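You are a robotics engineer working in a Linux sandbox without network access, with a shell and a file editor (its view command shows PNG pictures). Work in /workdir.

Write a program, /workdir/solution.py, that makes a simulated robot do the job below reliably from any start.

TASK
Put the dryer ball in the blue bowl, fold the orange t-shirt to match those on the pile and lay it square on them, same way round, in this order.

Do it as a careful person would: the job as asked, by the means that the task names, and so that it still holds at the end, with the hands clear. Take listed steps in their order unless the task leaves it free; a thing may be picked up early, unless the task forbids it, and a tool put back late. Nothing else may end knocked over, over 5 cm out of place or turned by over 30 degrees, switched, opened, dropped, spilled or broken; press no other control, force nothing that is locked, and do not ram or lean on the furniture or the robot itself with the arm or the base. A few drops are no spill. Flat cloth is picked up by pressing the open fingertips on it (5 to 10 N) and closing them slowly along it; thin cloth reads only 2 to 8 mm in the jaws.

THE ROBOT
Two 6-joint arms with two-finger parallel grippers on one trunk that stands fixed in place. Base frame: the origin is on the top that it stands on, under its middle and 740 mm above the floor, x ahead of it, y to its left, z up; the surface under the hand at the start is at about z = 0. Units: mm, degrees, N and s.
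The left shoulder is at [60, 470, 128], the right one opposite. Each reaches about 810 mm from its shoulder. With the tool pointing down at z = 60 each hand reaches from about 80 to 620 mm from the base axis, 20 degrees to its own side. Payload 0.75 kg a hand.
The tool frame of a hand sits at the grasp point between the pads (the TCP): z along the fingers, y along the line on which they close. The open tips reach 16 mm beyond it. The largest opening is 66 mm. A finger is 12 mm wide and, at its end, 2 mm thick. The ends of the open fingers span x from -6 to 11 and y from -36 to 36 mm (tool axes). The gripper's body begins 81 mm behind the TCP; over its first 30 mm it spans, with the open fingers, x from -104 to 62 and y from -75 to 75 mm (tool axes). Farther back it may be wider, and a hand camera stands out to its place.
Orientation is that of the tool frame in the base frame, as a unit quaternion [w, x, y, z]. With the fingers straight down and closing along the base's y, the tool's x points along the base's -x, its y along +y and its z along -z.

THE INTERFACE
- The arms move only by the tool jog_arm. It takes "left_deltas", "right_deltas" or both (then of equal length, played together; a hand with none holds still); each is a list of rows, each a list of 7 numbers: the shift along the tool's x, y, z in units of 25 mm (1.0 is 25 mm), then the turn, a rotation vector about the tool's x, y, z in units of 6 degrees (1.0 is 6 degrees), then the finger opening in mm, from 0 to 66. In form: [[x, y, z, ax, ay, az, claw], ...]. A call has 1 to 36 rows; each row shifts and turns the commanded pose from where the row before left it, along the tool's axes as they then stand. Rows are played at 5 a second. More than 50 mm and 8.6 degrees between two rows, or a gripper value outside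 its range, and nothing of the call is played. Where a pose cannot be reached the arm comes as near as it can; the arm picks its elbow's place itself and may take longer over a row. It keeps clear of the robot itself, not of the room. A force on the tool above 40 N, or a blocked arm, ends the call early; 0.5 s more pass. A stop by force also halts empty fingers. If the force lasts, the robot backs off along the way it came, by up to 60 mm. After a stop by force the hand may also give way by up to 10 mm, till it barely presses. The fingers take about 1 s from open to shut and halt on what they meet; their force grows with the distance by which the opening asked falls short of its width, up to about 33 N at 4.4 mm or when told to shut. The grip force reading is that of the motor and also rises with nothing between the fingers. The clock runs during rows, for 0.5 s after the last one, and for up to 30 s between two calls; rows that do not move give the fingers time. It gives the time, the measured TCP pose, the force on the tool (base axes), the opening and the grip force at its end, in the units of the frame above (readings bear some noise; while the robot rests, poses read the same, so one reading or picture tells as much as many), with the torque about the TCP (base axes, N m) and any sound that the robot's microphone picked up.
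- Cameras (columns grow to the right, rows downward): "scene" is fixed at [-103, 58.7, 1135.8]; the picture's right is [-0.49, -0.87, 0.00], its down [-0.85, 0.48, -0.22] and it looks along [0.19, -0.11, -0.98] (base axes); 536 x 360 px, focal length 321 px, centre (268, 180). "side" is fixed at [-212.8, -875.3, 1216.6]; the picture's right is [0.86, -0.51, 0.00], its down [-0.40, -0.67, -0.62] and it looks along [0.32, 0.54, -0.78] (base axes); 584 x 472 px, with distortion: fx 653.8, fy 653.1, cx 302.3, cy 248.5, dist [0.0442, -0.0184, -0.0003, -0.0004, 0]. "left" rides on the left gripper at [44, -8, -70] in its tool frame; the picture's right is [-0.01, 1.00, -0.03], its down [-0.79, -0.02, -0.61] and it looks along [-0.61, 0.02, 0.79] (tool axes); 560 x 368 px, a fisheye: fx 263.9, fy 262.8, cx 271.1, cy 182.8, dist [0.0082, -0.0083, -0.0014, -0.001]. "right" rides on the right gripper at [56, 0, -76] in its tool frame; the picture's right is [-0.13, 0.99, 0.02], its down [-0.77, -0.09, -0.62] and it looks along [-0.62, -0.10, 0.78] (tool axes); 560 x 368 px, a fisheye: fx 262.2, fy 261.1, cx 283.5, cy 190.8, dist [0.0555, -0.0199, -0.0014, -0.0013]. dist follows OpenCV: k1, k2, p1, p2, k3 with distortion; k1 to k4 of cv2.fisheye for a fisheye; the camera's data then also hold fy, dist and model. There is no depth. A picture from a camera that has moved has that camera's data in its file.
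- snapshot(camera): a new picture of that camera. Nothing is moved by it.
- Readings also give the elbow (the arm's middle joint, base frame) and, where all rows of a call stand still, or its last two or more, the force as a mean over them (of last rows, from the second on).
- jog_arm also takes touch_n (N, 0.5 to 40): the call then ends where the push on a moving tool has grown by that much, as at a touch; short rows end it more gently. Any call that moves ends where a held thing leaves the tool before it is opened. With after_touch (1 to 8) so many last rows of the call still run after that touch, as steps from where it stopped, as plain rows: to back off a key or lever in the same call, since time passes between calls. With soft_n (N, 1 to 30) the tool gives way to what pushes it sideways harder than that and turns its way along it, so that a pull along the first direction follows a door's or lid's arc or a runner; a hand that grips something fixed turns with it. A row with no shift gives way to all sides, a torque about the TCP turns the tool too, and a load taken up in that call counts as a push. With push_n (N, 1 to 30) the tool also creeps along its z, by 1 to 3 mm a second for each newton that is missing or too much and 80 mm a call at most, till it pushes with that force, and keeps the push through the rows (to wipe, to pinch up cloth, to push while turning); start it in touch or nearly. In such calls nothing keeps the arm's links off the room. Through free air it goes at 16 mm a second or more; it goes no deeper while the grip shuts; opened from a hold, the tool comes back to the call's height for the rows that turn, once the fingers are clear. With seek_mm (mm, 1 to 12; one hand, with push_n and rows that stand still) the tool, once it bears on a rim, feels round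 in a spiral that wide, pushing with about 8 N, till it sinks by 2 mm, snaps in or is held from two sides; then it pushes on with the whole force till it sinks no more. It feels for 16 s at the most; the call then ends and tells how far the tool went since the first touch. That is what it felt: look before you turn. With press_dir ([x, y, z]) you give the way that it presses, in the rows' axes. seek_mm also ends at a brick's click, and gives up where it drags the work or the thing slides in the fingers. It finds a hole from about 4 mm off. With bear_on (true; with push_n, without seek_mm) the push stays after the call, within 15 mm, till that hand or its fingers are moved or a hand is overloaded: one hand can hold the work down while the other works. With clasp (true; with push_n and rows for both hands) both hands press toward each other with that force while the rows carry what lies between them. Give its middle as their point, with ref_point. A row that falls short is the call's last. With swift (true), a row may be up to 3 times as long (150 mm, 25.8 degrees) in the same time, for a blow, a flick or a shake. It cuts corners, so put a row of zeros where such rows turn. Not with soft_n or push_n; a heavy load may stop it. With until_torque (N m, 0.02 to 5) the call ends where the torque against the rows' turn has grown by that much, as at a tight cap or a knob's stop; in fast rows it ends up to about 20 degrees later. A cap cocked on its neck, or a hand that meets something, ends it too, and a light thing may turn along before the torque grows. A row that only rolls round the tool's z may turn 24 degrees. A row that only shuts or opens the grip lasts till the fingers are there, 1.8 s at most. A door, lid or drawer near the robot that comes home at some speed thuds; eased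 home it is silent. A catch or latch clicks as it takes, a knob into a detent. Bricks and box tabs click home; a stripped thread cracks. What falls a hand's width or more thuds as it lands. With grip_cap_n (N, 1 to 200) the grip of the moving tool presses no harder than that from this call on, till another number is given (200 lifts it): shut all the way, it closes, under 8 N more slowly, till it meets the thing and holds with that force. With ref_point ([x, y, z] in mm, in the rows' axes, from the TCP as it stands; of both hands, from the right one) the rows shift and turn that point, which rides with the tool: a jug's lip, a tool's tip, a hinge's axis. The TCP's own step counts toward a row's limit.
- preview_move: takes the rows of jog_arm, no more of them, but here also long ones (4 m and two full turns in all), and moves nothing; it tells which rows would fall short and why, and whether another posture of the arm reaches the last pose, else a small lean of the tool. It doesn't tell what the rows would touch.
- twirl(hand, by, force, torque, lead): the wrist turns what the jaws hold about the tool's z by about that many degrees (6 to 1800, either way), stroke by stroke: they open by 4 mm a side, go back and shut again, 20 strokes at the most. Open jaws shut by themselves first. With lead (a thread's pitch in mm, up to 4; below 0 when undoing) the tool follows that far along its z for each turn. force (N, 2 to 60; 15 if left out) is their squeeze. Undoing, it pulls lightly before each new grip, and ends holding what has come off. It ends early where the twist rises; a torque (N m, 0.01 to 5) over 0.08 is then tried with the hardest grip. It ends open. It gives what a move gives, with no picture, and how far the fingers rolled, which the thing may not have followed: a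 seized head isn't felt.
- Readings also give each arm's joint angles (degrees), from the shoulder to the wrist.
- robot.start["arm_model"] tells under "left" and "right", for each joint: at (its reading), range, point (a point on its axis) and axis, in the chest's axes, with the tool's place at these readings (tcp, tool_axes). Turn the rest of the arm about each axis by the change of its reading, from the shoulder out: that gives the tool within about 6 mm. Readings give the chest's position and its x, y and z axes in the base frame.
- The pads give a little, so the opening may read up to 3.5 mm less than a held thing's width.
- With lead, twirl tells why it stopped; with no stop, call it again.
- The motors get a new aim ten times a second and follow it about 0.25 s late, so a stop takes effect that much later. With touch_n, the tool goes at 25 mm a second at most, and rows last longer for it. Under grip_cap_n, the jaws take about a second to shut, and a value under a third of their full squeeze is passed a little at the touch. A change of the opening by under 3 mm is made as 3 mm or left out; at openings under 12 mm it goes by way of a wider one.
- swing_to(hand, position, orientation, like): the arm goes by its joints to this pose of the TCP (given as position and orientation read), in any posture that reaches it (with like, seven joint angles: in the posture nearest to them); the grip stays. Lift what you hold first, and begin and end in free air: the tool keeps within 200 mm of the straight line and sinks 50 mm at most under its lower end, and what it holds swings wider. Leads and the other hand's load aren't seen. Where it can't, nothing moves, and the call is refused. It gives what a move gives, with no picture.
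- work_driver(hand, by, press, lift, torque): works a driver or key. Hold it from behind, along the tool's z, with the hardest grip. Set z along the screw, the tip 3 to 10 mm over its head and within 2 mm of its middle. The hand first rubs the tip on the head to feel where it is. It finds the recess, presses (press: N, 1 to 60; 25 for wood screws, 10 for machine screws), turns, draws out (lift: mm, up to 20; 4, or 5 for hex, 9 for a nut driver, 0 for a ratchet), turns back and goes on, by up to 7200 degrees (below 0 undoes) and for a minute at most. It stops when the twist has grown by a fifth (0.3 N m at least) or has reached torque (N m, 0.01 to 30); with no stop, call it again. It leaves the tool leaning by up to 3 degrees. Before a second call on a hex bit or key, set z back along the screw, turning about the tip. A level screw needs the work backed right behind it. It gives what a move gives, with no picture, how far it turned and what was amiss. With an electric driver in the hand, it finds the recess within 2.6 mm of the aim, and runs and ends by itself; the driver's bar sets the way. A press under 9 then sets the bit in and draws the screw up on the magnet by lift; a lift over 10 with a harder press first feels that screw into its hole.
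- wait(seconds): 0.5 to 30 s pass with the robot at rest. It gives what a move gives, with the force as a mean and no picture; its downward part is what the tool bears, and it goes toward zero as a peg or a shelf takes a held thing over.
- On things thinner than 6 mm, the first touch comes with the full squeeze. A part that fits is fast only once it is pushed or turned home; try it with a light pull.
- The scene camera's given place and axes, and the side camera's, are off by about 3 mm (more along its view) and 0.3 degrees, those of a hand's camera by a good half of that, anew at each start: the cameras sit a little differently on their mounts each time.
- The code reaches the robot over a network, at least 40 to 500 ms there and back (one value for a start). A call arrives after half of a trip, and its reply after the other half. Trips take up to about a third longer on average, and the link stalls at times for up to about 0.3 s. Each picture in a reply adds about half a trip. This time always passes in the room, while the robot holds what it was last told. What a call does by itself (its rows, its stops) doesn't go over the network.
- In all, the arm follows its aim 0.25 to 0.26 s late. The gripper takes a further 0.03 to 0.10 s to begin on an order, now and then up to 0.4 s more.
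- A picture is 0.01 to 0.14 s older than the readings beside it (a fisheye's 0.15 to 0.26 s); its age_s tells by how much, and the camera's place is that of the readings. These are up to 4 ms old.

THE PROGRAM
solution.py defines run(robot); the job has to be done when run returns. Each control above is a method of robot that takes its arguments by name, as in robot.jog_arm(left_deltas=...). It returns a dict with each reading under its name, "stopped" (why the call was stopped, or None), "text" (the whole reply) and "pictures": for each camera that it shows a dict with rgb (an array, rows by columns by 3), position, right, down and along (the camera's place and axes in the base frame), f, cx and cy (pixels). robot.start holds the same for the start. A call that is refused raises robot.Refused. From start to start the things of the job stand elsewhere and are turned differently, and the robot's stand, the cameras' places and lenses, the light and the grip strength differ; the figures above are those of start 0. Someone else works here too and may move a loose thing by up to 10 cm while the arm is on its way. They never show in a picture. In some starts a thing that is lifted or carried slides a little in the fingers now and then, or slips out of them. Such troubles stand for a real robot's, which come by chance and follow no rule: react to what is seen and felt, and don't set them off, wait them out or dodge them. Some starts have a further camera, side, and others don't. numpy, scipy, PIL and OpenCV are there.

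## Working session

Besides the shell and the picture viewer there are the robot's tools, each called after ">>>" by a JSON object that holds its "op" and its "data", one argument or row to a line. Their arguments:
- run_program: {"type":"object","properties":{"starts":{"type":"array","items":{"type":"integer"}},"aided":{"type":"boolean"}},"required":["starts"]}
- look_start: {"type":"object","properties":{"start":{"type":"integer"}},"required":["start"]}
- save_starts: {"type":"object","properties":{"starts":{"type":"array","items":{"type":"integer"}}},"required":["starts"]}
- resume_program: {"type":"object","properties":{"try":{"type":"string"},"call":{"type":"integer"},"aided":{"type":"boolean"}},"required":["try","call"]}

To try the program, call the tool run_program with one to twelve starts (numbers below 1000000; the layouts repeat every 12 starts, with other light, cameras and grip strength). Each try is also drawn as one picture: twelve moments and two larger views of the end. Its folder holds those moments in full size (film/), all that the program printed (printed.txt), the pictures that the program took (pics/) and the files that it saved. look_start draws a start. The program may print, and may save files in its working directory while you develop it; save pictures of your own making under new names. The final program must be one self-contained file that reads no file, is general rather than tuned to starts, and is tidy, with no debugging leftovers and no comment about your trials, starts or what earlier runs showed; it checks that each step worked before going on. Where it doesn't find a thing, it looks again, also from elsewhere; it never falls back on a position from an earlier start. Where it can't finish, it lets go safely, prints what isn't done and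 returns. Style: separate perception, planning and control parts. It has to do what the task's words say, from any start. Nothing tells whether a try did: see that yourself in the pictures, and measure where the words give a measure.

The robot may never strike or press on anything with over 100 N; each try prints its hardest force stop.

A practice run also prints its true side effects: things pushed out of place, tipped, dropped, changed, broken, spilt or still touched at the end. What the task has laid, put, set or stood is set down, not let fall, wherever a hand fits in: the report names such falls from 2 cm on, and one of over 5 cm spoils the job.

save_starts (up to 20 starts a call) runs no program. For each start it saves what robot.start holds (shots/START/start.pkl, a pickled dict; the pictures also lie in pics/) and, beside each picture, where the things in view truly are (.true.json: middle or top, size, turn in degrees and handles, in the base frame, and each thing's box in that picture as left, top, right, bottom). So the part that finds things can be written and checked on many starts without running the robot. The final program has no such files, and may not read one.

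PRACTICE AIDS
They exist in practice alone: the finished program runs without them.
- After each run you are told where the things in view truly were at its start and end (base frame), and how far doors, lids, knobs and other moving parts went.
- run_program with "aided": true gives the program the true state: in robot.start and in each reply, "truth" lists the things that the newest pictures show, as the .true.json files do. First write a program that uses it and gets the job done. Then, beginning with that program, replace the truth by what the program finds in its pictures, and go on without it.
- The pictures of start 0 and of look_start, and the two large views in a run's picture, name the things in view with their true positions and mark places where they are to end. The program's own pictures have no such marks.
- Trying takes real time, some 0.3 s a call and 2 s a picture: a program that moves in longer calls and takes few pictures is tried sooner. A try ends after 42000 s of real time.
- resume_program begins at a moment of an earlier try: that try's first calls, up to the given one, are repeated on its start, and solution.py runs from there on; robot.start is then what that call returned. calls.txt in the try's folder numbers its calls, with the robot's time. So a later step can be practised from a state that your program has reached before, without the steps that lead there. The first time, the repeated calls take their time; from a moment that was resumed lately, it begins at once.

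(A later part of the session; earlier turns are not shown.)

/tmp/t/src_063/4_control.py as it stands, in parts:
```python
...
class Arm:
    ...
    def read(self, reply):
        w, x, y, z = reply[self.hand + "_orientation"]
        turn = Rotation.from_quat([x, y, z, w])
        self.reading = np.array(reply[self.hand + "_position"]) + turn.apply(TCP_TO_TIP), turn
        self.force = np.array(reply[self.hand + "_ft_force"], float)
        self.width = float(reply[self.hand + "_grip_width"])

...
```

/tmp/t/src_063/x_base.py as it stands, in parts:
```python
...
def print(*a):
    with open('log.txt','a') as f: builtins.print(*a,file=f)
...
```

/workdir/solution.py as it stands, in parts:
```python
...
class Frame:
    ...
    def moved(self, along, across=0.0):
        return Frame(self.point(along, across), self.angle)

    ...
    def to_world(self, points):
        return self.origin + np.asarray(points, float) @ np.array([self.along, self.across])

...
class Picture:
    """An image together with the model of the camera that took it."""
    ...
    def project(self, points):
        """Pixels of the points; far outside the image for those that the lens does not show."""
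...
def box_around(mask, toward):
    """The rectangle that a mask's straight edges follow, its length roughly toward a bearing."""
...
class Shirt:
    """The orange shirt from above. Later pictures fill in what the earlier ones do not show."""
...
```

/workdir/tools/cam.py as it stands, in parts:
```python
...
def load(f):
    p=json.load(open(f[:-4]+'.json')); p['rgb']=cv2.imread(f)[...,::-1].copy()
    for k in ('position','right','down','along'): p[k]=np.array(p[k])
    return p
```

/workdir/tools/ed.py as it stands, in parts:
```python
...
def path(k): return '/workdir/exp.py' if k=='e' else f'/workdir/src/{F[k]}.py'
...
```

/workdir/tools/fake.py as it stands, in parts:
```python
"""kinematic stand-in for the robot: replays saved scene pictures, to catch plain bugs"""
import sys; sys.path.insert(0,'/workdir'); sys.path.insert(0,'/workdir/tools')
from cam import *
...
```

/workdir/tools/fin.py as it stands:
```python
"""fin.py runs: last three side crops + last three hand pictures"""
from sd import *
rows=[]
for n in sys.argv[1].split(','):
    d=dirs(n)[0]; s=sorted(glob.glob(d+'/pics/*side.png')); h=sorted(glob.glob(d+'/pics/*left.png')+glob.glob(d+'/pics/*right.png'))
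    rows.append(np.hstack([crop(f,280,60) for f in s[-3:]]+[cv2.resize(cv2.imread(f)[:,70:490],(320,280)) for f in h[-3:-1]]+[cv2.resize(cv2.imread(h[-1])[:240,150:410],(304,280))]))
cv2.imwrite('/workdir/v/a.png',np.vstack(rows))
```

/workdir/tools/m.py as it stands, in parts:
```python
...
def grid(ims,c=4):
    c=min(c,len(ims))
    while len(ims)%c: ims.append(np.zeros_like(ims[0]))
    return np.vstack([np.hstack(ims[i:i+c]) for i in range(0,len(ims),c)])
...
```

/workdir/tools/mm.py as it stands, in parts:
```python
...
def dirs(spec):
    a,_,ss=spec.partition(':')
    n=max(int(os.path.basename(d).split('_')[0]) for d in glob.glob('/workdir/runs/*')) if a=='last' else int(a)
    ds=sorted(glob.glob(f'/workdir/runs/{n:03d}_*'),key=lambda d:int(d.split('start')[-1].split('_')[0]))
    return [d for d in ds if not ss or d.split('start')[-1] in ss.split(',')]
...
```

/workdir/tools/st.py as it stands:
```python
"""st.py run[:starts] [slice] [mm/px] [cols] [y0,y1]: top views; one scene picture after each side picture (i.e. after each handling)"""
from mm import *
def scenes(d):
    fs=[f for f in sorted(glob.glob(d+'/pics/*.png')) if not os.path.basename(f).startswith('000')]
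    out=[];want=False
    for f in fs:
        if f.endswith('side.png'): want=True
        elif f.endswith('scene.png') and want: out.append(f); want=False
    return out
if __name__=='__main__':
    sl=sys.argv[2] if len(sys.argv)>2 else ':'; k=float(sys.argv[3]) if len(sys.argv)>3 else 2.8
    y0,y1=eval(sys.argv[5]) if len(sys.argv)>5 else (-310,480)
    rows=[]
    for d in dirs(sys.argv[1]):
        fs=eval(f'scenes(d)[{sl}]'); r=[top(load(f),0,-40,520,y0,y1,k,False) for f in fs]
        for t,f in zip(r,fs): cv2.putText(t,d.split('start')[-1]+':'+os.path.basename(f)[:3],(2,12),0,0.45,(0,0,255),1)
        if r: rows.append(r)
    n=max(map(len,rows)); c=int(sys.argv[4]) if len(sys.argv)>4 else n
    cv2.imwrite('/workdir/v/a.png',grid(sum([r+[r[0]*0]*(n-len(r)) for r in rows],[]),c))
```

```bash
cd /workdir; rm -f v/a.png; python - <<'E'
import cv2,numpy as np,glob,os
def crop(d,n):
    return cv2.imread(f'/workdir/runs/{d}/pics/{n}.png')
d='064_start445'
a=[cv2.resize(crop(d,'218_scene')[90:240,190:418],(560,368),interpolation=cv2.INTER_CUBIC),crop(d,'212_left'),crop(d,'213_right'),cv2.resize(crop(d,'232_left')[60:290,100:450],(560,368),interpolation=cv2.INTER_CUBIC)]
cv2.imwrite('/workdir/v/a.png',np.vstack([np.hstack(a[:2]),np.hstack(a[2:])]))
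E
python - <<'E'
import glob,re
for f in sorted(glob.glob('/workdir/runs/064_start445/calls.txt')):
    print(' | '.join(open(f).read().split('\n')[180:206]))
E
```

```text
181 346.0 s snapshot | 182 346.8 s snapshot | 183 347.4 s snapshot | 184 351.6 s jog_arm | 185 352.1 s snapshot | 186 352.8 s snapshot | 187 353.4 s snapshot | 188 355.8 s jog_arm | 189 356.9 s jog_arm | 190 359.8 s jog_arm | 191 363.1 s jog_arm | 192 363.5 s snapshot | 193 372.1 s jog_arm | 194 373.9 s jog_arm | 195 376.4 s jog_arm | 196 378.3 s jog_arm | 197 379.6 s jog_arm | 198 381.8 s jog_arm | 199 382.9 s jog_arm | 200 384.6 s jog_arm | 201 386.4 s jog_arm | 202 392.9 s jog_arm | 203 393.3 s snapshot | 204 397.1 s jog_arm | 205 397.5 s snapshot | 206 401.4 s jog_arm
```

View /workdir/v/a.png

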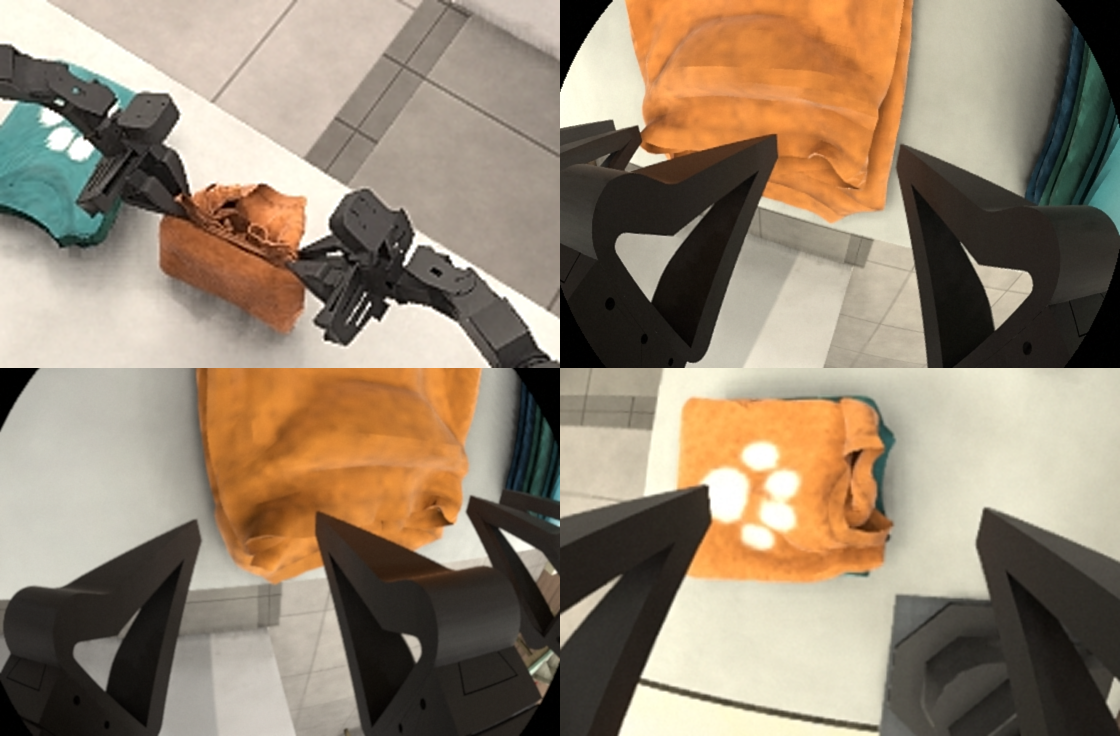

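```bash
cd /workdir; python - <<'E'
import glob,re,numpy as np
R=[]
for f in sorted(glob.glob('runs/0[4-6]*/log.txt')):
    s=open(f).read()
    p=re.findall(r'PROF parcel L(\d+) W(\d+)',s); q=re.findall(r'STACKED L(\d+) W(\d+)',s); r=re.findall(r'PROF final L(\d+) W(\d+)',s)
    if p and (q or r):
        z=(q or r)[0]
        R.append((f.split('/')[1],int(p[-1][0]),int(z[0]),int(z[0])-int(p[-1][0]),int(z[1])-int(p[-1][1])))
R=[r for r in R if int(r[0][:3])>=47]
print(len(R),np.percentile([r[3] for r in R],[0,5,25,50,75,95,100]))
for r in sorted(R,key=lambda r:r[3])[:14]: print(r)
E
cd tools; python - <<'E'
import sys; sys.path[:0]=['/workdir']
from st import *
import solution as S
b=S.box_around(S.Shirt([S.Picture(load('/workdir/runs/064_start445/pics/209_scene.png'))],S.PARCEL_LEVEL).mask,0); print(b.length,b.width)
E
```

```text
117 [-18.  -16.  -11.   -7.   -4.    0.2   6. ]
('062_start428', 246, 228, -18, 14)
('053_start358', 238, 221, -17, 19)
('055_start377', 232, 215, -17, 11)
('060_start402', 243, 226, -17, 21)
('062_start430', 240, 223, -17, 2)
('049_start325', 233, 217, -16, 5)
('060_start396', 242, 226, -16, 8)
('061_start344', 238, 222, -16, 10)
('054_start368', 235, 220, -15, 3)
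('054_start369', 241, 226, -15, 20)
('049_start332', 240, 226, -14, 18)
('055_start381', 230, 216, -14, 12)
('054_start364', 243, 230, -13, 11)
('055_start375', 236, 223, -13, -11)
229.34153842180282 176.49001354668763
```

>>> {"op": "run_program", "data": {
  "starts": [1200,24013,60026,120039,240052,360065,480078,600091,720104,840117,900130,960143]
}}

```text
start 1200: the program ran to its end; ended at 361 s after 212 calls; force stops 0; side effects: none; picture: runs/065_start1200/film.png
truly, at the start (base frame, mm): dryer ball middle [100.0, 258.0, 27.0], turned 71.0 degrees; blue bowl top [272.0, -494.0, 3.0], turned 97.0 degrees; orange t-shirt middle [270.0, -110.0, 20.0], its own corners (two of the hem, then the upper outer ends) [[311.0, -109.0, 2.0], [319.0, -85.0, 1.0], [238.0, -19.0, 1.0], [392.0, -172.0, 1.0]], the middle of its top edge [281.0, -158.0, 1.0], 28% lying open; enamel bowl middle [272.0, -494.0, 19.0], turned 97.0 degrees; folded t-shirt middle [336.0, 383.0, 51.0], turned 91.0 degrees; folded t-shirt middle [328.0, 375.0, 30.0], turned 92.0 degrees; folded t-shirt middle [334.0, 384.0, 10.0], turned 89.0 degrees
truly, at the end (base frame, mm): dryer ball middle [266.0, -488.0, 31.0], turned -14.0 degrees; blue bowl top [272.0, -494.0, 3.0], turned 97.0 degrees; orange t-shirt middle [339.0, 376.0, 76.0], its own corners (two of the hem, then the upper outer ends) [[266.0, 338.0, 68.0], [273.0, 383.0, 73.0], [321.0, 316.0, 82.0], [308.0, 429.0, 73.0]], the middle of its top edge [231.0, 368.0, 64.0], 26% lying open; folded t-shirt middle [333.0, 380.0, 51.0], turned 93.0 degrees; enamel bowl middle [272.0, -494.0, 19.0], turned 97.0 degrees; folded t-shirt middle [326.0, 370.0, 30.0], turned 94.0 degrees; folded t-shirt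 middle [331.0, 374.0, 10.0], turned 92.0 degrees

start 24013: the program ran to its end; ended at 334 s after 214 calls; force stops 0; side effects: none; picture: runs/065_start24013/film.png
truly, at the start (base frame, mm): dryer ball middle [56.0, 200.0, 26.0], turned -123.0 degrees; blue bowl top [237.0, -402.0, 3.0], turned 83.0 degrees; orange t-shirt middle [157.0, -86.0, 20.0], its own corners (two of the hem, then the upper outer ends) [[199.0, -91.0, 2.0], [209.0, -69.0, 0.0], [139.0, 8.0, 0.0], [269.0, -166.0, 1.0]], the middle of its top edge [161.0, -135.0, 0.0], 28% lying open; folded t-shirt middle [291.0, 293.0, 51.0], turned 96.0 degrees; folded t-shirt middle [285.0, 283.0, 30.0], turned 97.0 degrees; folded t-shirt middle [289.0, 289.0, 9.0], turned 95.0 degrees; enamel bowl middle [237.0, -402.0, 20.0], turned 83.0 degrees; side brush middle [284.0, 767.0, 39.0], turned 84.0 degrees; side brush middle [125.0, 784.0, 39.0], turned 84.0 degrees
truly, at the end (base frame, mm): dryer ball middle [231.0, -402.0, 30.0], turned -129.0 degrees; blue bowl top [237.0, -402.0, 3.0], turned 84.0 degrees; orange t-shirt middle [308.0, 298.0, 76.0], its own corners (two of the hem, then the upper outer ends) [[227.0, 275.0, 69.0], [235.0, 294.0, 73.0], [288.0, 274.0, 79.0], [258.0, 328.0, 72.0]], the middle of its top edge [199.0, 287.0, 66.0], 24% lying open; enamel bowl middle [237.0, -402.0, 20.0], turned 84.0 degrees; folded t-shirt middle [299.0, 293.0, 51.0], turned 95.0 degrees; folded t-shirt middle [292.0, 283.0, 30.0], turned 96.0 degrees; folded t-shirt middle [297.0, 287.0, 9.0], turned 94.0 degrees; side brush middle [284.0, 767.0, 39.0], turned 84.0 degrees; side brush middle [125.0, 784.0, 39.0], turned 84.0 degrees

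start 60026: the program ran to its end; ended at 341 s after 217 calls; force stops 0; side effects: none; picture: runs/065_start60026/film.png
truly, at the start (base frame, mm): dryer ball middle [105.0, 292.0, 21.0], turned 118.0 degrees; blue bowl top [294.0, -416.0, -2.0], turned 52.0 degrees; orange t-shirt middle [205.0, -49.0, 15.0], its own corners (two of the hem, then the upper outer ends) [[239.0, -72.0, -4.0], [259.0, -58.0, -4.0], [233.0, 43.0, -5.0], [267.0, -171.0, -4.0]], the middle of its top edge [185.0, -94.0, -5.0], 29% lying open; folded t-shirt middle [301.0, 358.0, 46.0], turned 93.0 degrees; folded t-shirt middle [294.0, 351.0, 25.0], turned 95.0 degrees; enamel bowl middle [294.0, -416.0, 13.0], turned 52.0 degrees; folded t-shirt middle [300.0, 360.0, 4.0], turned 92.0 degrees
truly, at the end (base frame, mm): dryer ball middle [292.0, -421.0, 25.0], turned 41.0 degrees; blue bowl top [294.0, -416.0, -2.0], turned 52.0 degrees; orange t-shirt middle [312.0, 354.0, 72.0], its own corners (two of the hem, then the upper outer ends) [[245.0, 319.0, 63.0], [235.0, 352.0, 60.0], [291.0, 309.0, 73.0], [275.0, 396.0, 66.0]], the middle of its top edge [194.0, 350.0, 58.0], 27% lying open; folded t-shirt middle [300.0, 356.0, 46.0], turned 96.0 degrees; enamel bowl middle [294.0, -416.0, 13.0], turned 52.0 degrees; folded t-shirt middle [294.0, 347.0, 25.0], turned 97.0 degrees; folded t-shirt middle [298.0, 353.0, 4.0], turned 95.0 degrees; side brush middle [196.0, 818.0, 36.0], turned 92.0 degrees

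start 120039: the program ran to its end; ended at 430 s after 231 calls; force stops 0; side effects: none; picture: runs/065_start120039/film.png
truly, at the start (base frame, mm): dryer ball middle [18.0, 328.0, 21.0], turned -59.0 degrees; blue bowl top [158.0, -292.0, 0.0], turned 103.0 degrees; orange t-shirt middle [242.0, -38.0, 17.0], its own corners (two of the hem, then the upper outer ends) [[281.0, -51.0, -1.0], [296.0, -32.0, -2.0], [244.0, 59.0, -3.0], [334.0, -139.0, -2.0]], the middle of its top edge [235.0, -86.0, -3.0], 29% lying open; folded t-shirt middle [233.0, 254.0, 48.0], turned 107.0 degrees; folded t-shirt middle [229.0, 243.0, 27.0], turned 108.0 degrees; folded t-shirt middle [232.0, 250.0, 6.0], turned 105.0 degrees; enamel bowl middle [158.0, -292.0, 17.0], turned 103.0 degrees
truly, at the end (base frame, mm): dryer ball middle [159.0, -288.0, 25.0], turned -58.0 degrees; blue bowl top [158.0, -292.0, 0.0], turned 103.0 degrees; orange t-shirt middle [237.0, 254.0, 72.0], its own corners (two of the hem, then the upper outer ends) [[161.0, 222.0, 71.0], [175.0, 273.0, 71.0], [230.0, 209.0, 71.0], [200.0, 275.0, 69.0]], the middle of its top edge [124.0, 234.0, 60.0], 27% lying open; folded t-shirt middle [231.0, 252.0, 48.0], turned 98.0 degrees; folded t-shirt middle [225.0, 243.0, 27.0], turned 100.0 degrees; folded t-shirt middle [229.0, 250.0, 6.0], turned 98.0 degrees; enamel bowl middle [158.0, -292.0, 17.0], turned 103.0 degrees

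start 240052: the program ran to its end; ended at 391 s after 232 calls; force stops 0; side effects: none; picture: runs/065_start240052/film.png
truly, at the start (base frame, mm): dryer ball middle [73.0, 311.0, 24.0], turned 72.0 degrees; blue bowl top [357.0, -252.0, 4.0], turned 75.0 degrees; orange t-shirt middle [249.0, 45.0, 21.0], its own corners (two of the hem, then the upper outer ends) [[280.0, 17.0, 2.0], [301.0, 28.0, 1.0], [290.0, 132.0, 1.0], [293.0, -85.0, 2.0]], the middle of its top edge [224.0, 3.0, 1.0], 28% lying open; enamel bowl middle [357.0, -252.0, 20.0], turned 75.0 degrees; folded t-shirt middle [284.0, 332.0, 52.0], turned 89.0 degrees; folded t-shirt middle [276.0, 326.0, 31.0], turned 90.0 degrees; folded t-shirt middle [283.0, 334.0, 10.0], turned 88.0 degrees
truly, at the end (base frame, mm): dryer ball middle [355.0, -242.0, 28.0], turned 41.0 degrees; blue bowl top [356.0, -251.0, 4.0], turned 74.0 degrees; orange t-shirt middle [292.0, 332.0, 77.0], its own corners (two of the hem, then the upper outer ends) [[214.0, 323.0, 72.0], [218.0, 357.0, 70.0], [283.0, 306.0, 88.0], [263.0, 382.0, 73.0]], the middle of its top edge [184.0, 332.0, 67.0], 25% lying open; folded t-shirt middle [286.0, 331.0, 52.0], turned 88.0 degrees; folded t-shirt middle [278.0, 325.0, 31.0], turned 89.0 degrees; folded t-shirt middle [286.0, 331.0, 10.0], turned 86.0 degrees; enamel bowl middle [356.0, -251.0, 20.0], turned 74.0 degrees

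start 360065: the program ran to its end; ended at 330 s after 214 calls; force stops 0; side effects: none; picture: runs/065_start360065/film.png
truly, at the start (base frame, mm): dryer ball middle [72.0, 268.0, 24.0], turned 17.0 degrees; blue bowl top [266.0, -323.0, 2.0], turned 69.0 degrees; orange t-shirt middle [296.0, -90.0, 18.0], its own corners (two of the hem, then the upper outer ends) [[328.0, -117.0, 0.0], [349.0, -104.0, -1.0], [333.0, -1.0, -1.0], [346.0, -218.0, -1.0]], the middle of its top edge [272.0, -133.0, -1.0], 29% lying open; enamel bowl middle [266.0, -323.0, 18.0], turned 69.0 degrees; folded t-shirt middle [307.0, 313.0, 50.0], turned 84.0 degrees; folded t-shirt middle [301.0, 312.0, 28.0], turned 85.0 degrees; folded t-shirt middle [308.0, 320.0, 8.0], turned 82.0 degrees
truly, at the end (base frame, mm): dryer ball middle [256.0, -325.0, 28.0], turned -27.0 degrees; blue bowl top [266.0, -323.0, 2.0], turned 69.0 degrees; orange t-shirt middle [321.0, 307.0, 75.0], its own corners (two of the hem, then the upper outer ends) [[245.0, 298.0, 68.0], [243.0, 333.0, 75.0], [299.0, 268.0, 83.0], [271.0, 356.0, 70.0]], the middle of its top edge [212.0, 312.0, 62.0], 25% lying open; folded t-shirt middle [309.0, 310.0, 50.0], turned 86.0 degrees; folded t-shirt middle [304.0, 308.0, 28.0], turned 87.0 degrees; enamel bowl middle [266.0, -323.0, 18.0], turned 69.0 degrees; folded t-shirt middle [310.0, 314.0, 8.0], turned 84.0 degrees

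start 480078: the program ran to its end; ended at 530 s after 264 calls; force stops 0; side effects: none; picture: runs/065_start480078/film.png
truly, at the start (base frame, mm): dryer ball middle [23.0, 187.0, 17.0], turned -88.0 degrees; blue bowl top [365.0, -310.0, -6.0], turned 94.0 degrees; orange t-shirt middle [180.0, -134.0, 11.0], its own corners (two of the hem, then the upper outer ends) [[211.0, -162.0, -7.0], [232.0, -150.0, -8.0], [219.0, -46.0, -9.0], [226.0, -264.0, -8.0]], the middle of its top edge [155.0, -177.0, -8.0], 28% lying open; enamel bowl middle [365.0, -310.0, 11.0], turned 94.0 degrees; folded t-shirt middle [312.0, 358.0, 42.0], turned 102.0 degrees; folded t-shirt middle [307.0, 350.0, 21.0], turned 103.0 degrees; folded t-shirt middle [311.0, 355.0, 0.0], turned 100.0 degrees
truly, at the end (base frame, mm): dryer ball middle [366.0, -306.0, 21.0], turned -126.0 degrees; blue bowl top [365.0, -310.0, -6.0], turned 94.0 degrees; orange t-shirt middle [329.0, 350.0, 66.0], its own corners (two of the hem, then the upper outer ends) [[260.0, 327.0, 62.0], [254.0, 348.0, 64.0], [314.0, 294.0, 66.0], [315.0, 398.0, 62.0]], the middle of its top edge [220.0, 334.0, 54.0], 27% lying open; folded t-shirt middle [312.0, 356.0, 42.0], turned 103.0 degrees; folded t-shirt middle [307.0, 348.0, 21.0], turned 104.0 degrees; folded t-shirt middle [311.0, 350.0, 0.0], turned 101.0 degrees; enamel bowl middle [365.0, -310.0, 11.0], turned 94.0 degrees

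start 600091: the program ran to its end; ended at 432 s after 230 calls; force stops 0; side effects: none; picture: runs/065_start600091/film.png
truly, at the start (base frame, mm): dryer ball middle [33.0, 269.0, 16.0], turned -140.0 degrees; blue bowl top [150.0, -222.0, -6.0], turned 103.0 degrees; orange t-shirt middle [242.0, 55.0, 11.0], its own corners (two of the hem, then the upper outer ends) [[281.0, 40.0, -7.0], [297.0, 59.0, -8.0], [248.0, 151.0, -9.0], [330.0, -50.0, -8.0]], the middle of its top edge [233.0, 7.0, -8.0], 29% lying open; folded t-shirt middle [318.0, 385.0, 42.0], turned 100.0 degrees; folded t-shirt middle [312.0, 374.0, 21.0], turned 101.0 degrees; folded t-shirt middle [316.0, 382.0, 0.0], turned 98.0 degrees; enamel bowl middle [150.0, -222.0, 9.0], turned 103.0 degrees
truly, at the end (base frame, mm): dryer ball middle [148.0, -222.0, 20.0], turned -137.0 degrees; blue bowl top [150.0, -222.0, -6.0], turned 103.0 degrees; orange t-shirt middle [326.0, 378.0, 67.0], its own corners (two of the hem, then the upper outer ends) [[259.0, 337.0, 56.0], [247.0, 395.0, 57.0], [308.0, 355.0, 77.0], [292.0, 416.0, 62.0]], the middle of its top edge [203.0, 360.0, 55.0], 28% lying open; folded t-shirt middle [319.0, 380.0, 42.0], turned 103.0 degrees; folded t-shirt middle [314.0, 371.0, 21.0], turned 104.0 degrees; folded t-shirt middle [318.0, 374.0, 0.0], turned 102.0 degrees; enamel bowl middle [150.0, -222.0, 9.0], turned 103.0 degrees

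start 720104: the program ran to its end; ended at 379 s after 224 calls; force stops 0; side effects: none; picture: runs/065_start720104/film.png
truly, at the start (base frame, mm): dryer ball middle [11.0, 204.0, 25.0], turned -77.0 degrees; blue bowl top [224.0, -253.0, 3.0], turned 101.0 degrees; orange t-shirt middle [243.0, 22.0, 20.0], its own corners (two of the hem, then the upper outer ends) [[284.0, 13.0, 1.0], [297.0, 34.0, 0.0], [236.0, 118.0, 0.0], [346.0, -69.0, 1.0]], the middle of its top edge [242.0, -27.0, 0.0], 29% lying open; enamel bowl middle [224.0, -253.0, 19.0], turned 101.0 degrees; folded t-shirt middle [305.0, 393.0, 51.0], turned 89.0 degrees; folded t-shirt middle [297.0, 386.0, 30.0], turned 90.0 degrees; folded t-shirt middle [305.0, 394.0, 9.0], turned 88.0 degrees
truly, at the end (base frame, mm): dryer ball middle [221.0, -252.0, 29.0], turned -81.0 degrees; blue bowl top [224.0, -253.0, 3.0], turned 101.0 degrees; orange t-shirt middle [310.0, 387.0, 78.0], its own corners (two of the hem, then the upper outer ends) [[271.0, 381.0, 72.0], [254.0, 388.0, 66.0], [287.0, 399.0, 84.0], [254.0, 329.0, 74.0]], the middle of its top edge [188.0, 385.0, 65.0], 27% lying open; folded t-shirt middle [305.0, 389.0, 51.0], turned 90.0 degrees; folded t-shirt middle [298.0, 381.0, 30.0], turned 91.0 degrees; folded t-shirt middle [303.0, 385.0, 9.0], turned 89.0 degrees; enamel bowl middle [224.0, -253.0, 19.0], turned 101.0 degrees; side brush middle [245.0, 907.0, 40.0], turned 88.0 degrees

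start 840117: the program ran to its end; ended at 284 s after 185 calls; force stops 0; side effects: none; picture: runs/065_start840117/film.png
truly, at the start (base frame, mm): dryer ball middle [-4.0, 279.0, 23.0], turned 82.0 degrees; blue bowl top [240.0, -349.0, 2.0], turned 61.0 degrees; orange t-shirt middle [230.0, 13.0, 19.0], its own corners (two of the hem, then the upper outer ends) [[270.0, 0.0, 1.0], [285.0, 20.0, -1.0], [231.0, 109.0, -1.0], [325.0, -87.0, 0.0]], the middle of its top edge [225.0, -36.0, -1.0], 29% lying open; enamel bowl middle [240.0, -349.0, 18.0], turned 61.0 degrees; folded t-shirt middle [204.0, 274.0, 50.0], turned 92.0 degrees; folded t-shirt middle [196.0, 268.0, 29.0], turned 93.0 degrees; folded t-shirt middle [204.0, 277.0, 8.0], turned 90.0 degrees
truly, at the end (base frame, mm): dryer ball middle [237.0, -351.0, 27.0], turned 8.0 degrees; blue bowl top [240.0, -349.0, 2.0], turned 61.0 degrees; orange t-shirt middle [216.0, 270.0, 75.0], its own corners (two of the hem, then the upper outer ends) [[134.0, 232.0, 62.0], [142.0, 300.0, 67.0], [194.0, 221.0, 80.0], [212.0, 329.0, 70.0]], the middle of its top edge [99.0, 266.0, 62.0], 27% lying open; enamel bowl middle [240.0, -349.0, 18.0], turned 61.0 degrees; folded t-shirt middle [204.0, 274.0, 50.0], turned 92.0 degrees; folded t-shirt middle [196.0, 268.0, 29.0], turned 93.0 degrees; folded t-shirt middle [204.0, 277.0, 8.0], turned 90.0 degrees; side brush middle [192.0, 840.0, 39.0], turned 91.0 degrees

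start 900130: the program ran to its end; ended at 303 s after 204 calls; force stops 0; side effects: none; picture: runs/065_start900130/film.png
truly, at the start (base frame, mm): dryer ball middle [-5.0, 331.0, 19.0], turned 40.0 degrees; blue bowl top [257.0, -308.0, -2.0], turned 53.0 degrees; orange t-shirt middle [179.0, -21.0, 15.0], its own corners (two of the hem, then the upper outer ends) [[221.0, -27.0, -3.0], [232.0, -6.0, -4.0], [165.0, 74.0, -5.0], [289.0, -104.0, -4.0]], the middle of its top edge [182.0, -70.0, -4.0], 29% lying open; enamel bowl middle [257.0, -308.0, 15.0], turned 53.0 degrees; folded t-shirt middle [281.0, 317.0, 46.0], turned 80.0 degrees; folded t-shirt middle [275.0, 320.0, 25.0], turned 81.0 degrees; folded t-shirt middle [282.0, 324.0, 4.0], turned 79.0 degrees
truly, at the end (base frame, mm): dryer ball middle [261.0, -304.0, 23.0], turned 61.0 degrees; blue bowl top [257.0, -308.0, -2.0], turned 53.0 degrees; orange t-shirt middle [289.0, 317.0, 72.0], its own corners (two of the hem, then the upper outer ends) [[206.0, 324.0, 66.0], [218.0, 330.0, 70.0], [275.0, 257.0, 73.0], [253.0, 317.0, 78.0]], the middle of its top edge [188.0, 336.0, 58.0], 23% lying open; folded t-shirt middle [281.0, 317.0, 46.0], turned 80.0 degrees; folded t-shirt middle [275.0, 320.0, 25.0], turned 81.0 degrees; folded t-shirt middle [282.0, 324.0, 4.0], turned 79.0 degrees; enamel bowl middle [257.0, -308.0, 15.0], turned 53.0 degrees; side brush middle [211.0, 829.0, 36.0], turned 90.0 degrees

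start 960143: the program ran to its end; ended at 440 s after 223 calls; force stops 0; side effects: none; picture: runs/065_start960143/film.png
truly, at the start (base frame, mm): dryer ball middle [52.0, 163.0, 23.0], turned 119.0 degrees; blue bowl top [221.0, -325.0, 0.0], turned 64.0 degrees; orange t-shirt middle [160.0, -83.0, 17.0], its own corners (two of the hem, then the upper outer ends) [[192.0, -110.0, -1.0], [213.0, -98.0, -3.0], [197.0, 6.0, -3.0], [210.0, -211.0, -2.0]], the middle of its top edge [136.0, -127.0, -3.0], 29% lying open; enamel bowl middle [221.0, -325.0, 17.0], turned 64.0 degrees; folded t-shirt middle [272.0, 296.0, 48.0], turned 105.0 degrees; folded t-shirt middle [267.0, 287.0, 27.0], turned 106.0 degrees; folded t-shirt middle [271.0, 292.0, 6.0], turned 104.0 degrees
truly, at the end (base frame, mm): dryer ball middle [222.0, -323.0, 27.0], turned 125.0 degrees; blue bowl top [221.0, -325.0, 0.0], turned 64.0 degrees; orange t-shirt middle [275.0, 291.0, 74.0], its own corners (two of the hem, then the upper outer ends) [[205.0, 256.0, 63.0], [202.0, 278.0, 60.0], [261.0, 257.0, 77.0], [238.0, 345.0, 69.0]], the middle of its top edge [156.0, 274.0, 57.0], 27% lying open; folded t-shirt middle [272.0, 294.0, 48.0], turned 102.0 degrees; enamel bowl middle [221.0, -325.0, 17.0], turned 64.0 degrees; folded t-shirt middle [267.0, 284.0, 27.0], turned 103.0 degrees; folded t-shirt middle [270.0, 287.0, 6.0], turned 100.0 degrees; side brush middle [192.0, 838.0, 34.0], turned 91.0 degrees
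```

```bash
cd /workdir; cat runs/065_*/printed.txt; cd tools; rm -f ../v/a.png; python /tmp/t/fin.py 65
```

```text
1200 L228 W183 centre [326 377] a7 fill 0.92 out 3 extra pics 0
24013 L224 W177 centre [293 300] a8 fill 0.89 out 4 extra pics 0
60026 L234 W196 centre [303 343] a5 fill 0.89 out 3 extra pics 0
120039 L231 W193 centre [219 257] a11 fill 0.91 out 4 extra pics 0
240052 L220 W188 centre [276 344] a-5 fill 0.92 out 3 extra pics 1
360065 L224 W189 centre [305 308] a-5 fill 0.93 out 4 extra pics 0
480078 L225 W191 centre [315 347] a9 fill 0.93 out 3 extra pics 0
600091 L237 W186 centre [307 368] a13 fill 0.91 out 3 extra pics 0
720104 L235 W197 centre [301 384] a1 fill 0.89 out 2 extra pics 1
840117 L227 W190 centre [201 268] a-0 fill 0.93 out 4 extra pics 1
900130 L227 W177 centre [288 326] a-6 fill 0.89 out 3 extra pics 0
960143 L237 W181 centre [262 284] a11 fill 0.92 out 3 extra pics 0
```

View /workdir/v/a.png

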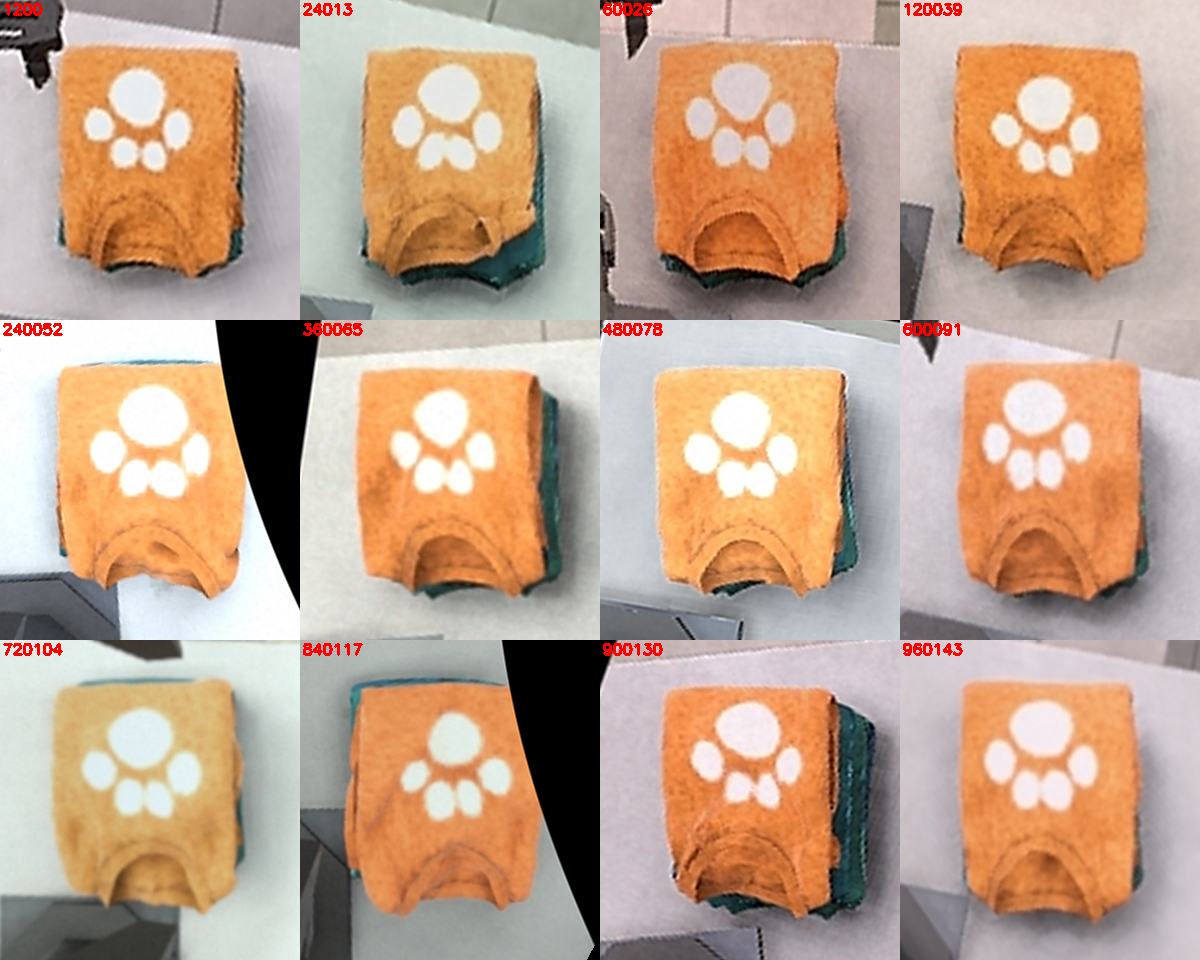

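```bash
cd /workdir/tools; cat > /tmp/t/lay.py <<'E'
"""lay.py layout minrun: lifted parcel and final view of all runs of a layout"""
import sys; sys.path[:0]=['/workdir','/workdir/tools']
from st import *
import solution as S
ims=[]
for d in sorted(glob.glob('/workdir/runs/*')):
    n=os.path.basename(d); 
    if '_' in n.split('start')[-1]: continue
    if int(n[:3])<int(sys.argv[2]) or int(n.split('start')[-1])%12!=int(sys.argv[1]) or n[:3] in('063','058','059'): continue
    fs=sorted(glob.glob(d+'/pics/*_scene.png')); p=S.Picture(load(fs[-1]))
    ls=sorted(glob.glob(d+'/pics/*_left.png'))
    q=S.Picture(load(ls[-1])) if ls[-1]>fs[-3] else p
    try: sh=S.Shirt([q],S.STACK_LEVEL); b=S.box_around(sh.mask,0)
    except Exception as e: print(n,e); continue
    u,v=np.meshgrid(np.arange(140,-150,-1.1),np.arange(130,-130,-1.1),indexing='ij')
    pts=np.dstack([b.frame.to_world(np.dstack([u,v])),np.full(u.shape,S.STACK_LEVEL)])
    px=q.project(pts).astype(np.float32)
    im=cv2.remap(q.rgb,px[...,0],px[...,1],cv2.INTER_CUBIC).clip(0,255).astype(np.uint8)[...,::-1].copy()
    cv2.putText(im,n.replace('start',''),(2,14),0,0.5,(0,0,255),2); ims.append(im)
cv2.imwrite('/workdir/v/a.png',grid(ims,6))
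E
rm -f ../v/a.png; python /tmp/t/lay.py 1 47; sed -n '/^def side_grips/,/^def [a-z_]*(/p;/^def plough_grip/,/^def [a-z_]*(/p;/^def rolled/,/^def [a-z_]*(/p;/^def fullest_roll/,/^def [a-z_]*(/p;/^def taut/,/^def [a-z_]*(/p;/^def half_fold/,/^def [a-z_]*(/p' ../src/3_planning.py; grep -n "HEM_SHORT\|^SWING" ../src/3_planning.py
```

```text
def plough_grip(held, inward, span, yaw, thickness):
    """One finger pins several layers down; the other, kept lower, ploughs their edge up to it."""
    opening = min(np.hypot(span, thickness), WIDE_OPEN)
    least_tilt = np.degrees(np.arcsin(thickness / opening))
    grip = []
    for share in np.linspace(0, 1, 9):
        width, tilt = opening * (1 - share), least_tilt + (23 - least_tilt) * share
        back, up = heading(tilt) * width / 2
        tip = at_height(held + (min(20 * share, 5) - back) * heading(inward), up)
        grip.append(Waypoint(tip, tool(yaw, tilt, inward), width))
    return grip


def side_grips(shirt, frame, thickness):
def side_grips(shirt, frame, thickness):
    """Grips on both sides of the parcel, abreast of a frame, as deep as the hands have room for."""
    along, across = frame.to_local(shirt.outline.points).T
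    grips = {}
    for hand, side in SIDE.items():
        edge = (side * across[np.abs(along) < 8]).max()
        grips[hand] = plough_grip(frame.to_world((0, side * SIDE_GRIP)), frame.angle - 90 * side,
                                  max(edge + 4 - SIDE_GRIP, 30), frame.angle, thickness)
    return grips


def taut(grips, frame, pull):
def taut(grips, frame, pull):
    """How far to the left of a frame each hand must be to pull the cloth between the grips taut."""
    return {hand: frame.to_local(grip[-1].tip)[1] + pull * SIDE[hand] for hand, grip in grips.items()}


def rolled(hand, ahead, roll, lean):
def rolled(hand, ahead, roll, lean):
    """A hand that points inward from its side of a bearing, rolled over about its fingers."""
    return tool(ahead - roll * SIDE[hand], lean, ahead - 90 * SIDE[hand])


def fullest_roll(hand, tip, ahead, lean):
def fullest_roll(hand, tip, ahead, lean):
    """How far the wrist lets such a hand roll over."""
    rolls = (roll for roll in range(90, 189, 2)
             if 0 < SIDE[hand] * Posture(hand, tip, rolled(hand, ahead, roll, lean)).roll < 164)
    return max(rolls, default=90)


def stretching(shirt, deeper, room):
def half_fold(grips, collar):
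    """Lay the lifted hem over to just short of a frame at the collar's end."""
    paths = {}
    for hand, across in taut(grips, collar, 2).items():
        upright = tool(collar.angle + 80 * SIDE[hand], 14, collar.angle - 90 * SIDE[hand])
        paths[hand] = [Waypoint(collar.point(-HEM_GRIP - HEM_SHORT - back, across + 1, z),
                                swung(lean, collar.angle + 180) * upright, speed=120)
                       for back, z, lean in ((185, 172, 5), (92, 155, 20), (25, 104, 35), (0, 30, 40))]
    return paths


def lifting(shirt, deeper, parcel, hang):
9:HEM_GRIP, HEM_SHORT, SIDE_GRIP = 25.0, 48.0, 46.0
11:SWING = 18.0
379:        paths[hand] = [Waypoint(collar.point(-HEM_GRIP - HEM_SHORT - back, across + 1, z),
```

View /workdir/v/a.png

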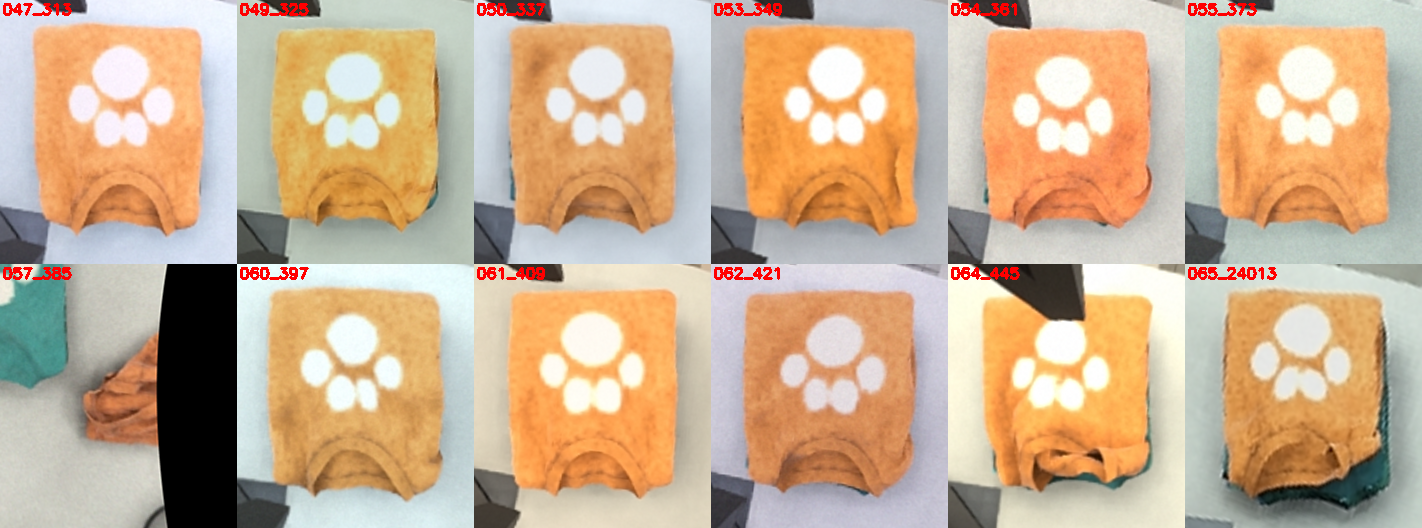

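```bash
cd /workdir/tools; cat > /tmp/t/lift.py <<'E'
"""lift.py run:start ...: strip, parcel before the grip and lifted"""
import sys; sys.path[:0]=['/workdir','/workdir/tools']
from st import *
import solution as S
cols=[]
def view(q,fr,z,a0,a1,k=0.9):
    u,v=np.meshgrid(np.arange(a0,a1,-k),np.arange(117,-117,-k),indexing='ij')
    px=q.project(np.dstack([fr.to_world(np.dstack([u,v])),np.full(u.shape,z)])).astype(np.float32)
    return cv2.remap(q.rgb,px[...,0],px[...,1],cv2.INTER_CUBIC).clip(0,255).astype(np.uint8)[...,::-1].copy()
for d in sum([dirs(a) for a in sys.argv[1:]],[]):
    fs=sorted(glob.glob(d+'/pics/*.png')); k=[f.split('_')[-1][:-4] for f in fs]
    i=max(i for i in range(len(fs)-3) if k[i:i+4]==['scene','left','right','scene'])
    p=S.Picture(load(fs[i-1])); b=S.box_around(S.Shirt([p],14).mask,0)
    j=max(j for j in range(i-3) if k[j:j+6]==['scene','left','right','scene','left','right'])
    s=S.Picture(load(fs[j-1])); sb=S.box_around(S.Shirt([s],6).mask,0)
    im=np.vstack([view(s,sb.frame.moved(sb.length/2),6,20,-160),view(p,b.frame.moved(b.length/2),14,20,-130),view(S.Picture(load(fs[i+3])),b.frame.moved(-70),160,100,-100)])
    cv2.putText(im,os.path.basename(d).replace('start',''),(2,14),0,0.5,(0,0,255),2); cols.append(im)
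cv2.imwrite('/workdir/v/a.png',grid(cols,6))
E
rm -f ../v/a.png; python /tmp/t/lift.py 55:373 60:397 61:409 62:421 64:445 65:24013
```

```text
(no output)
```

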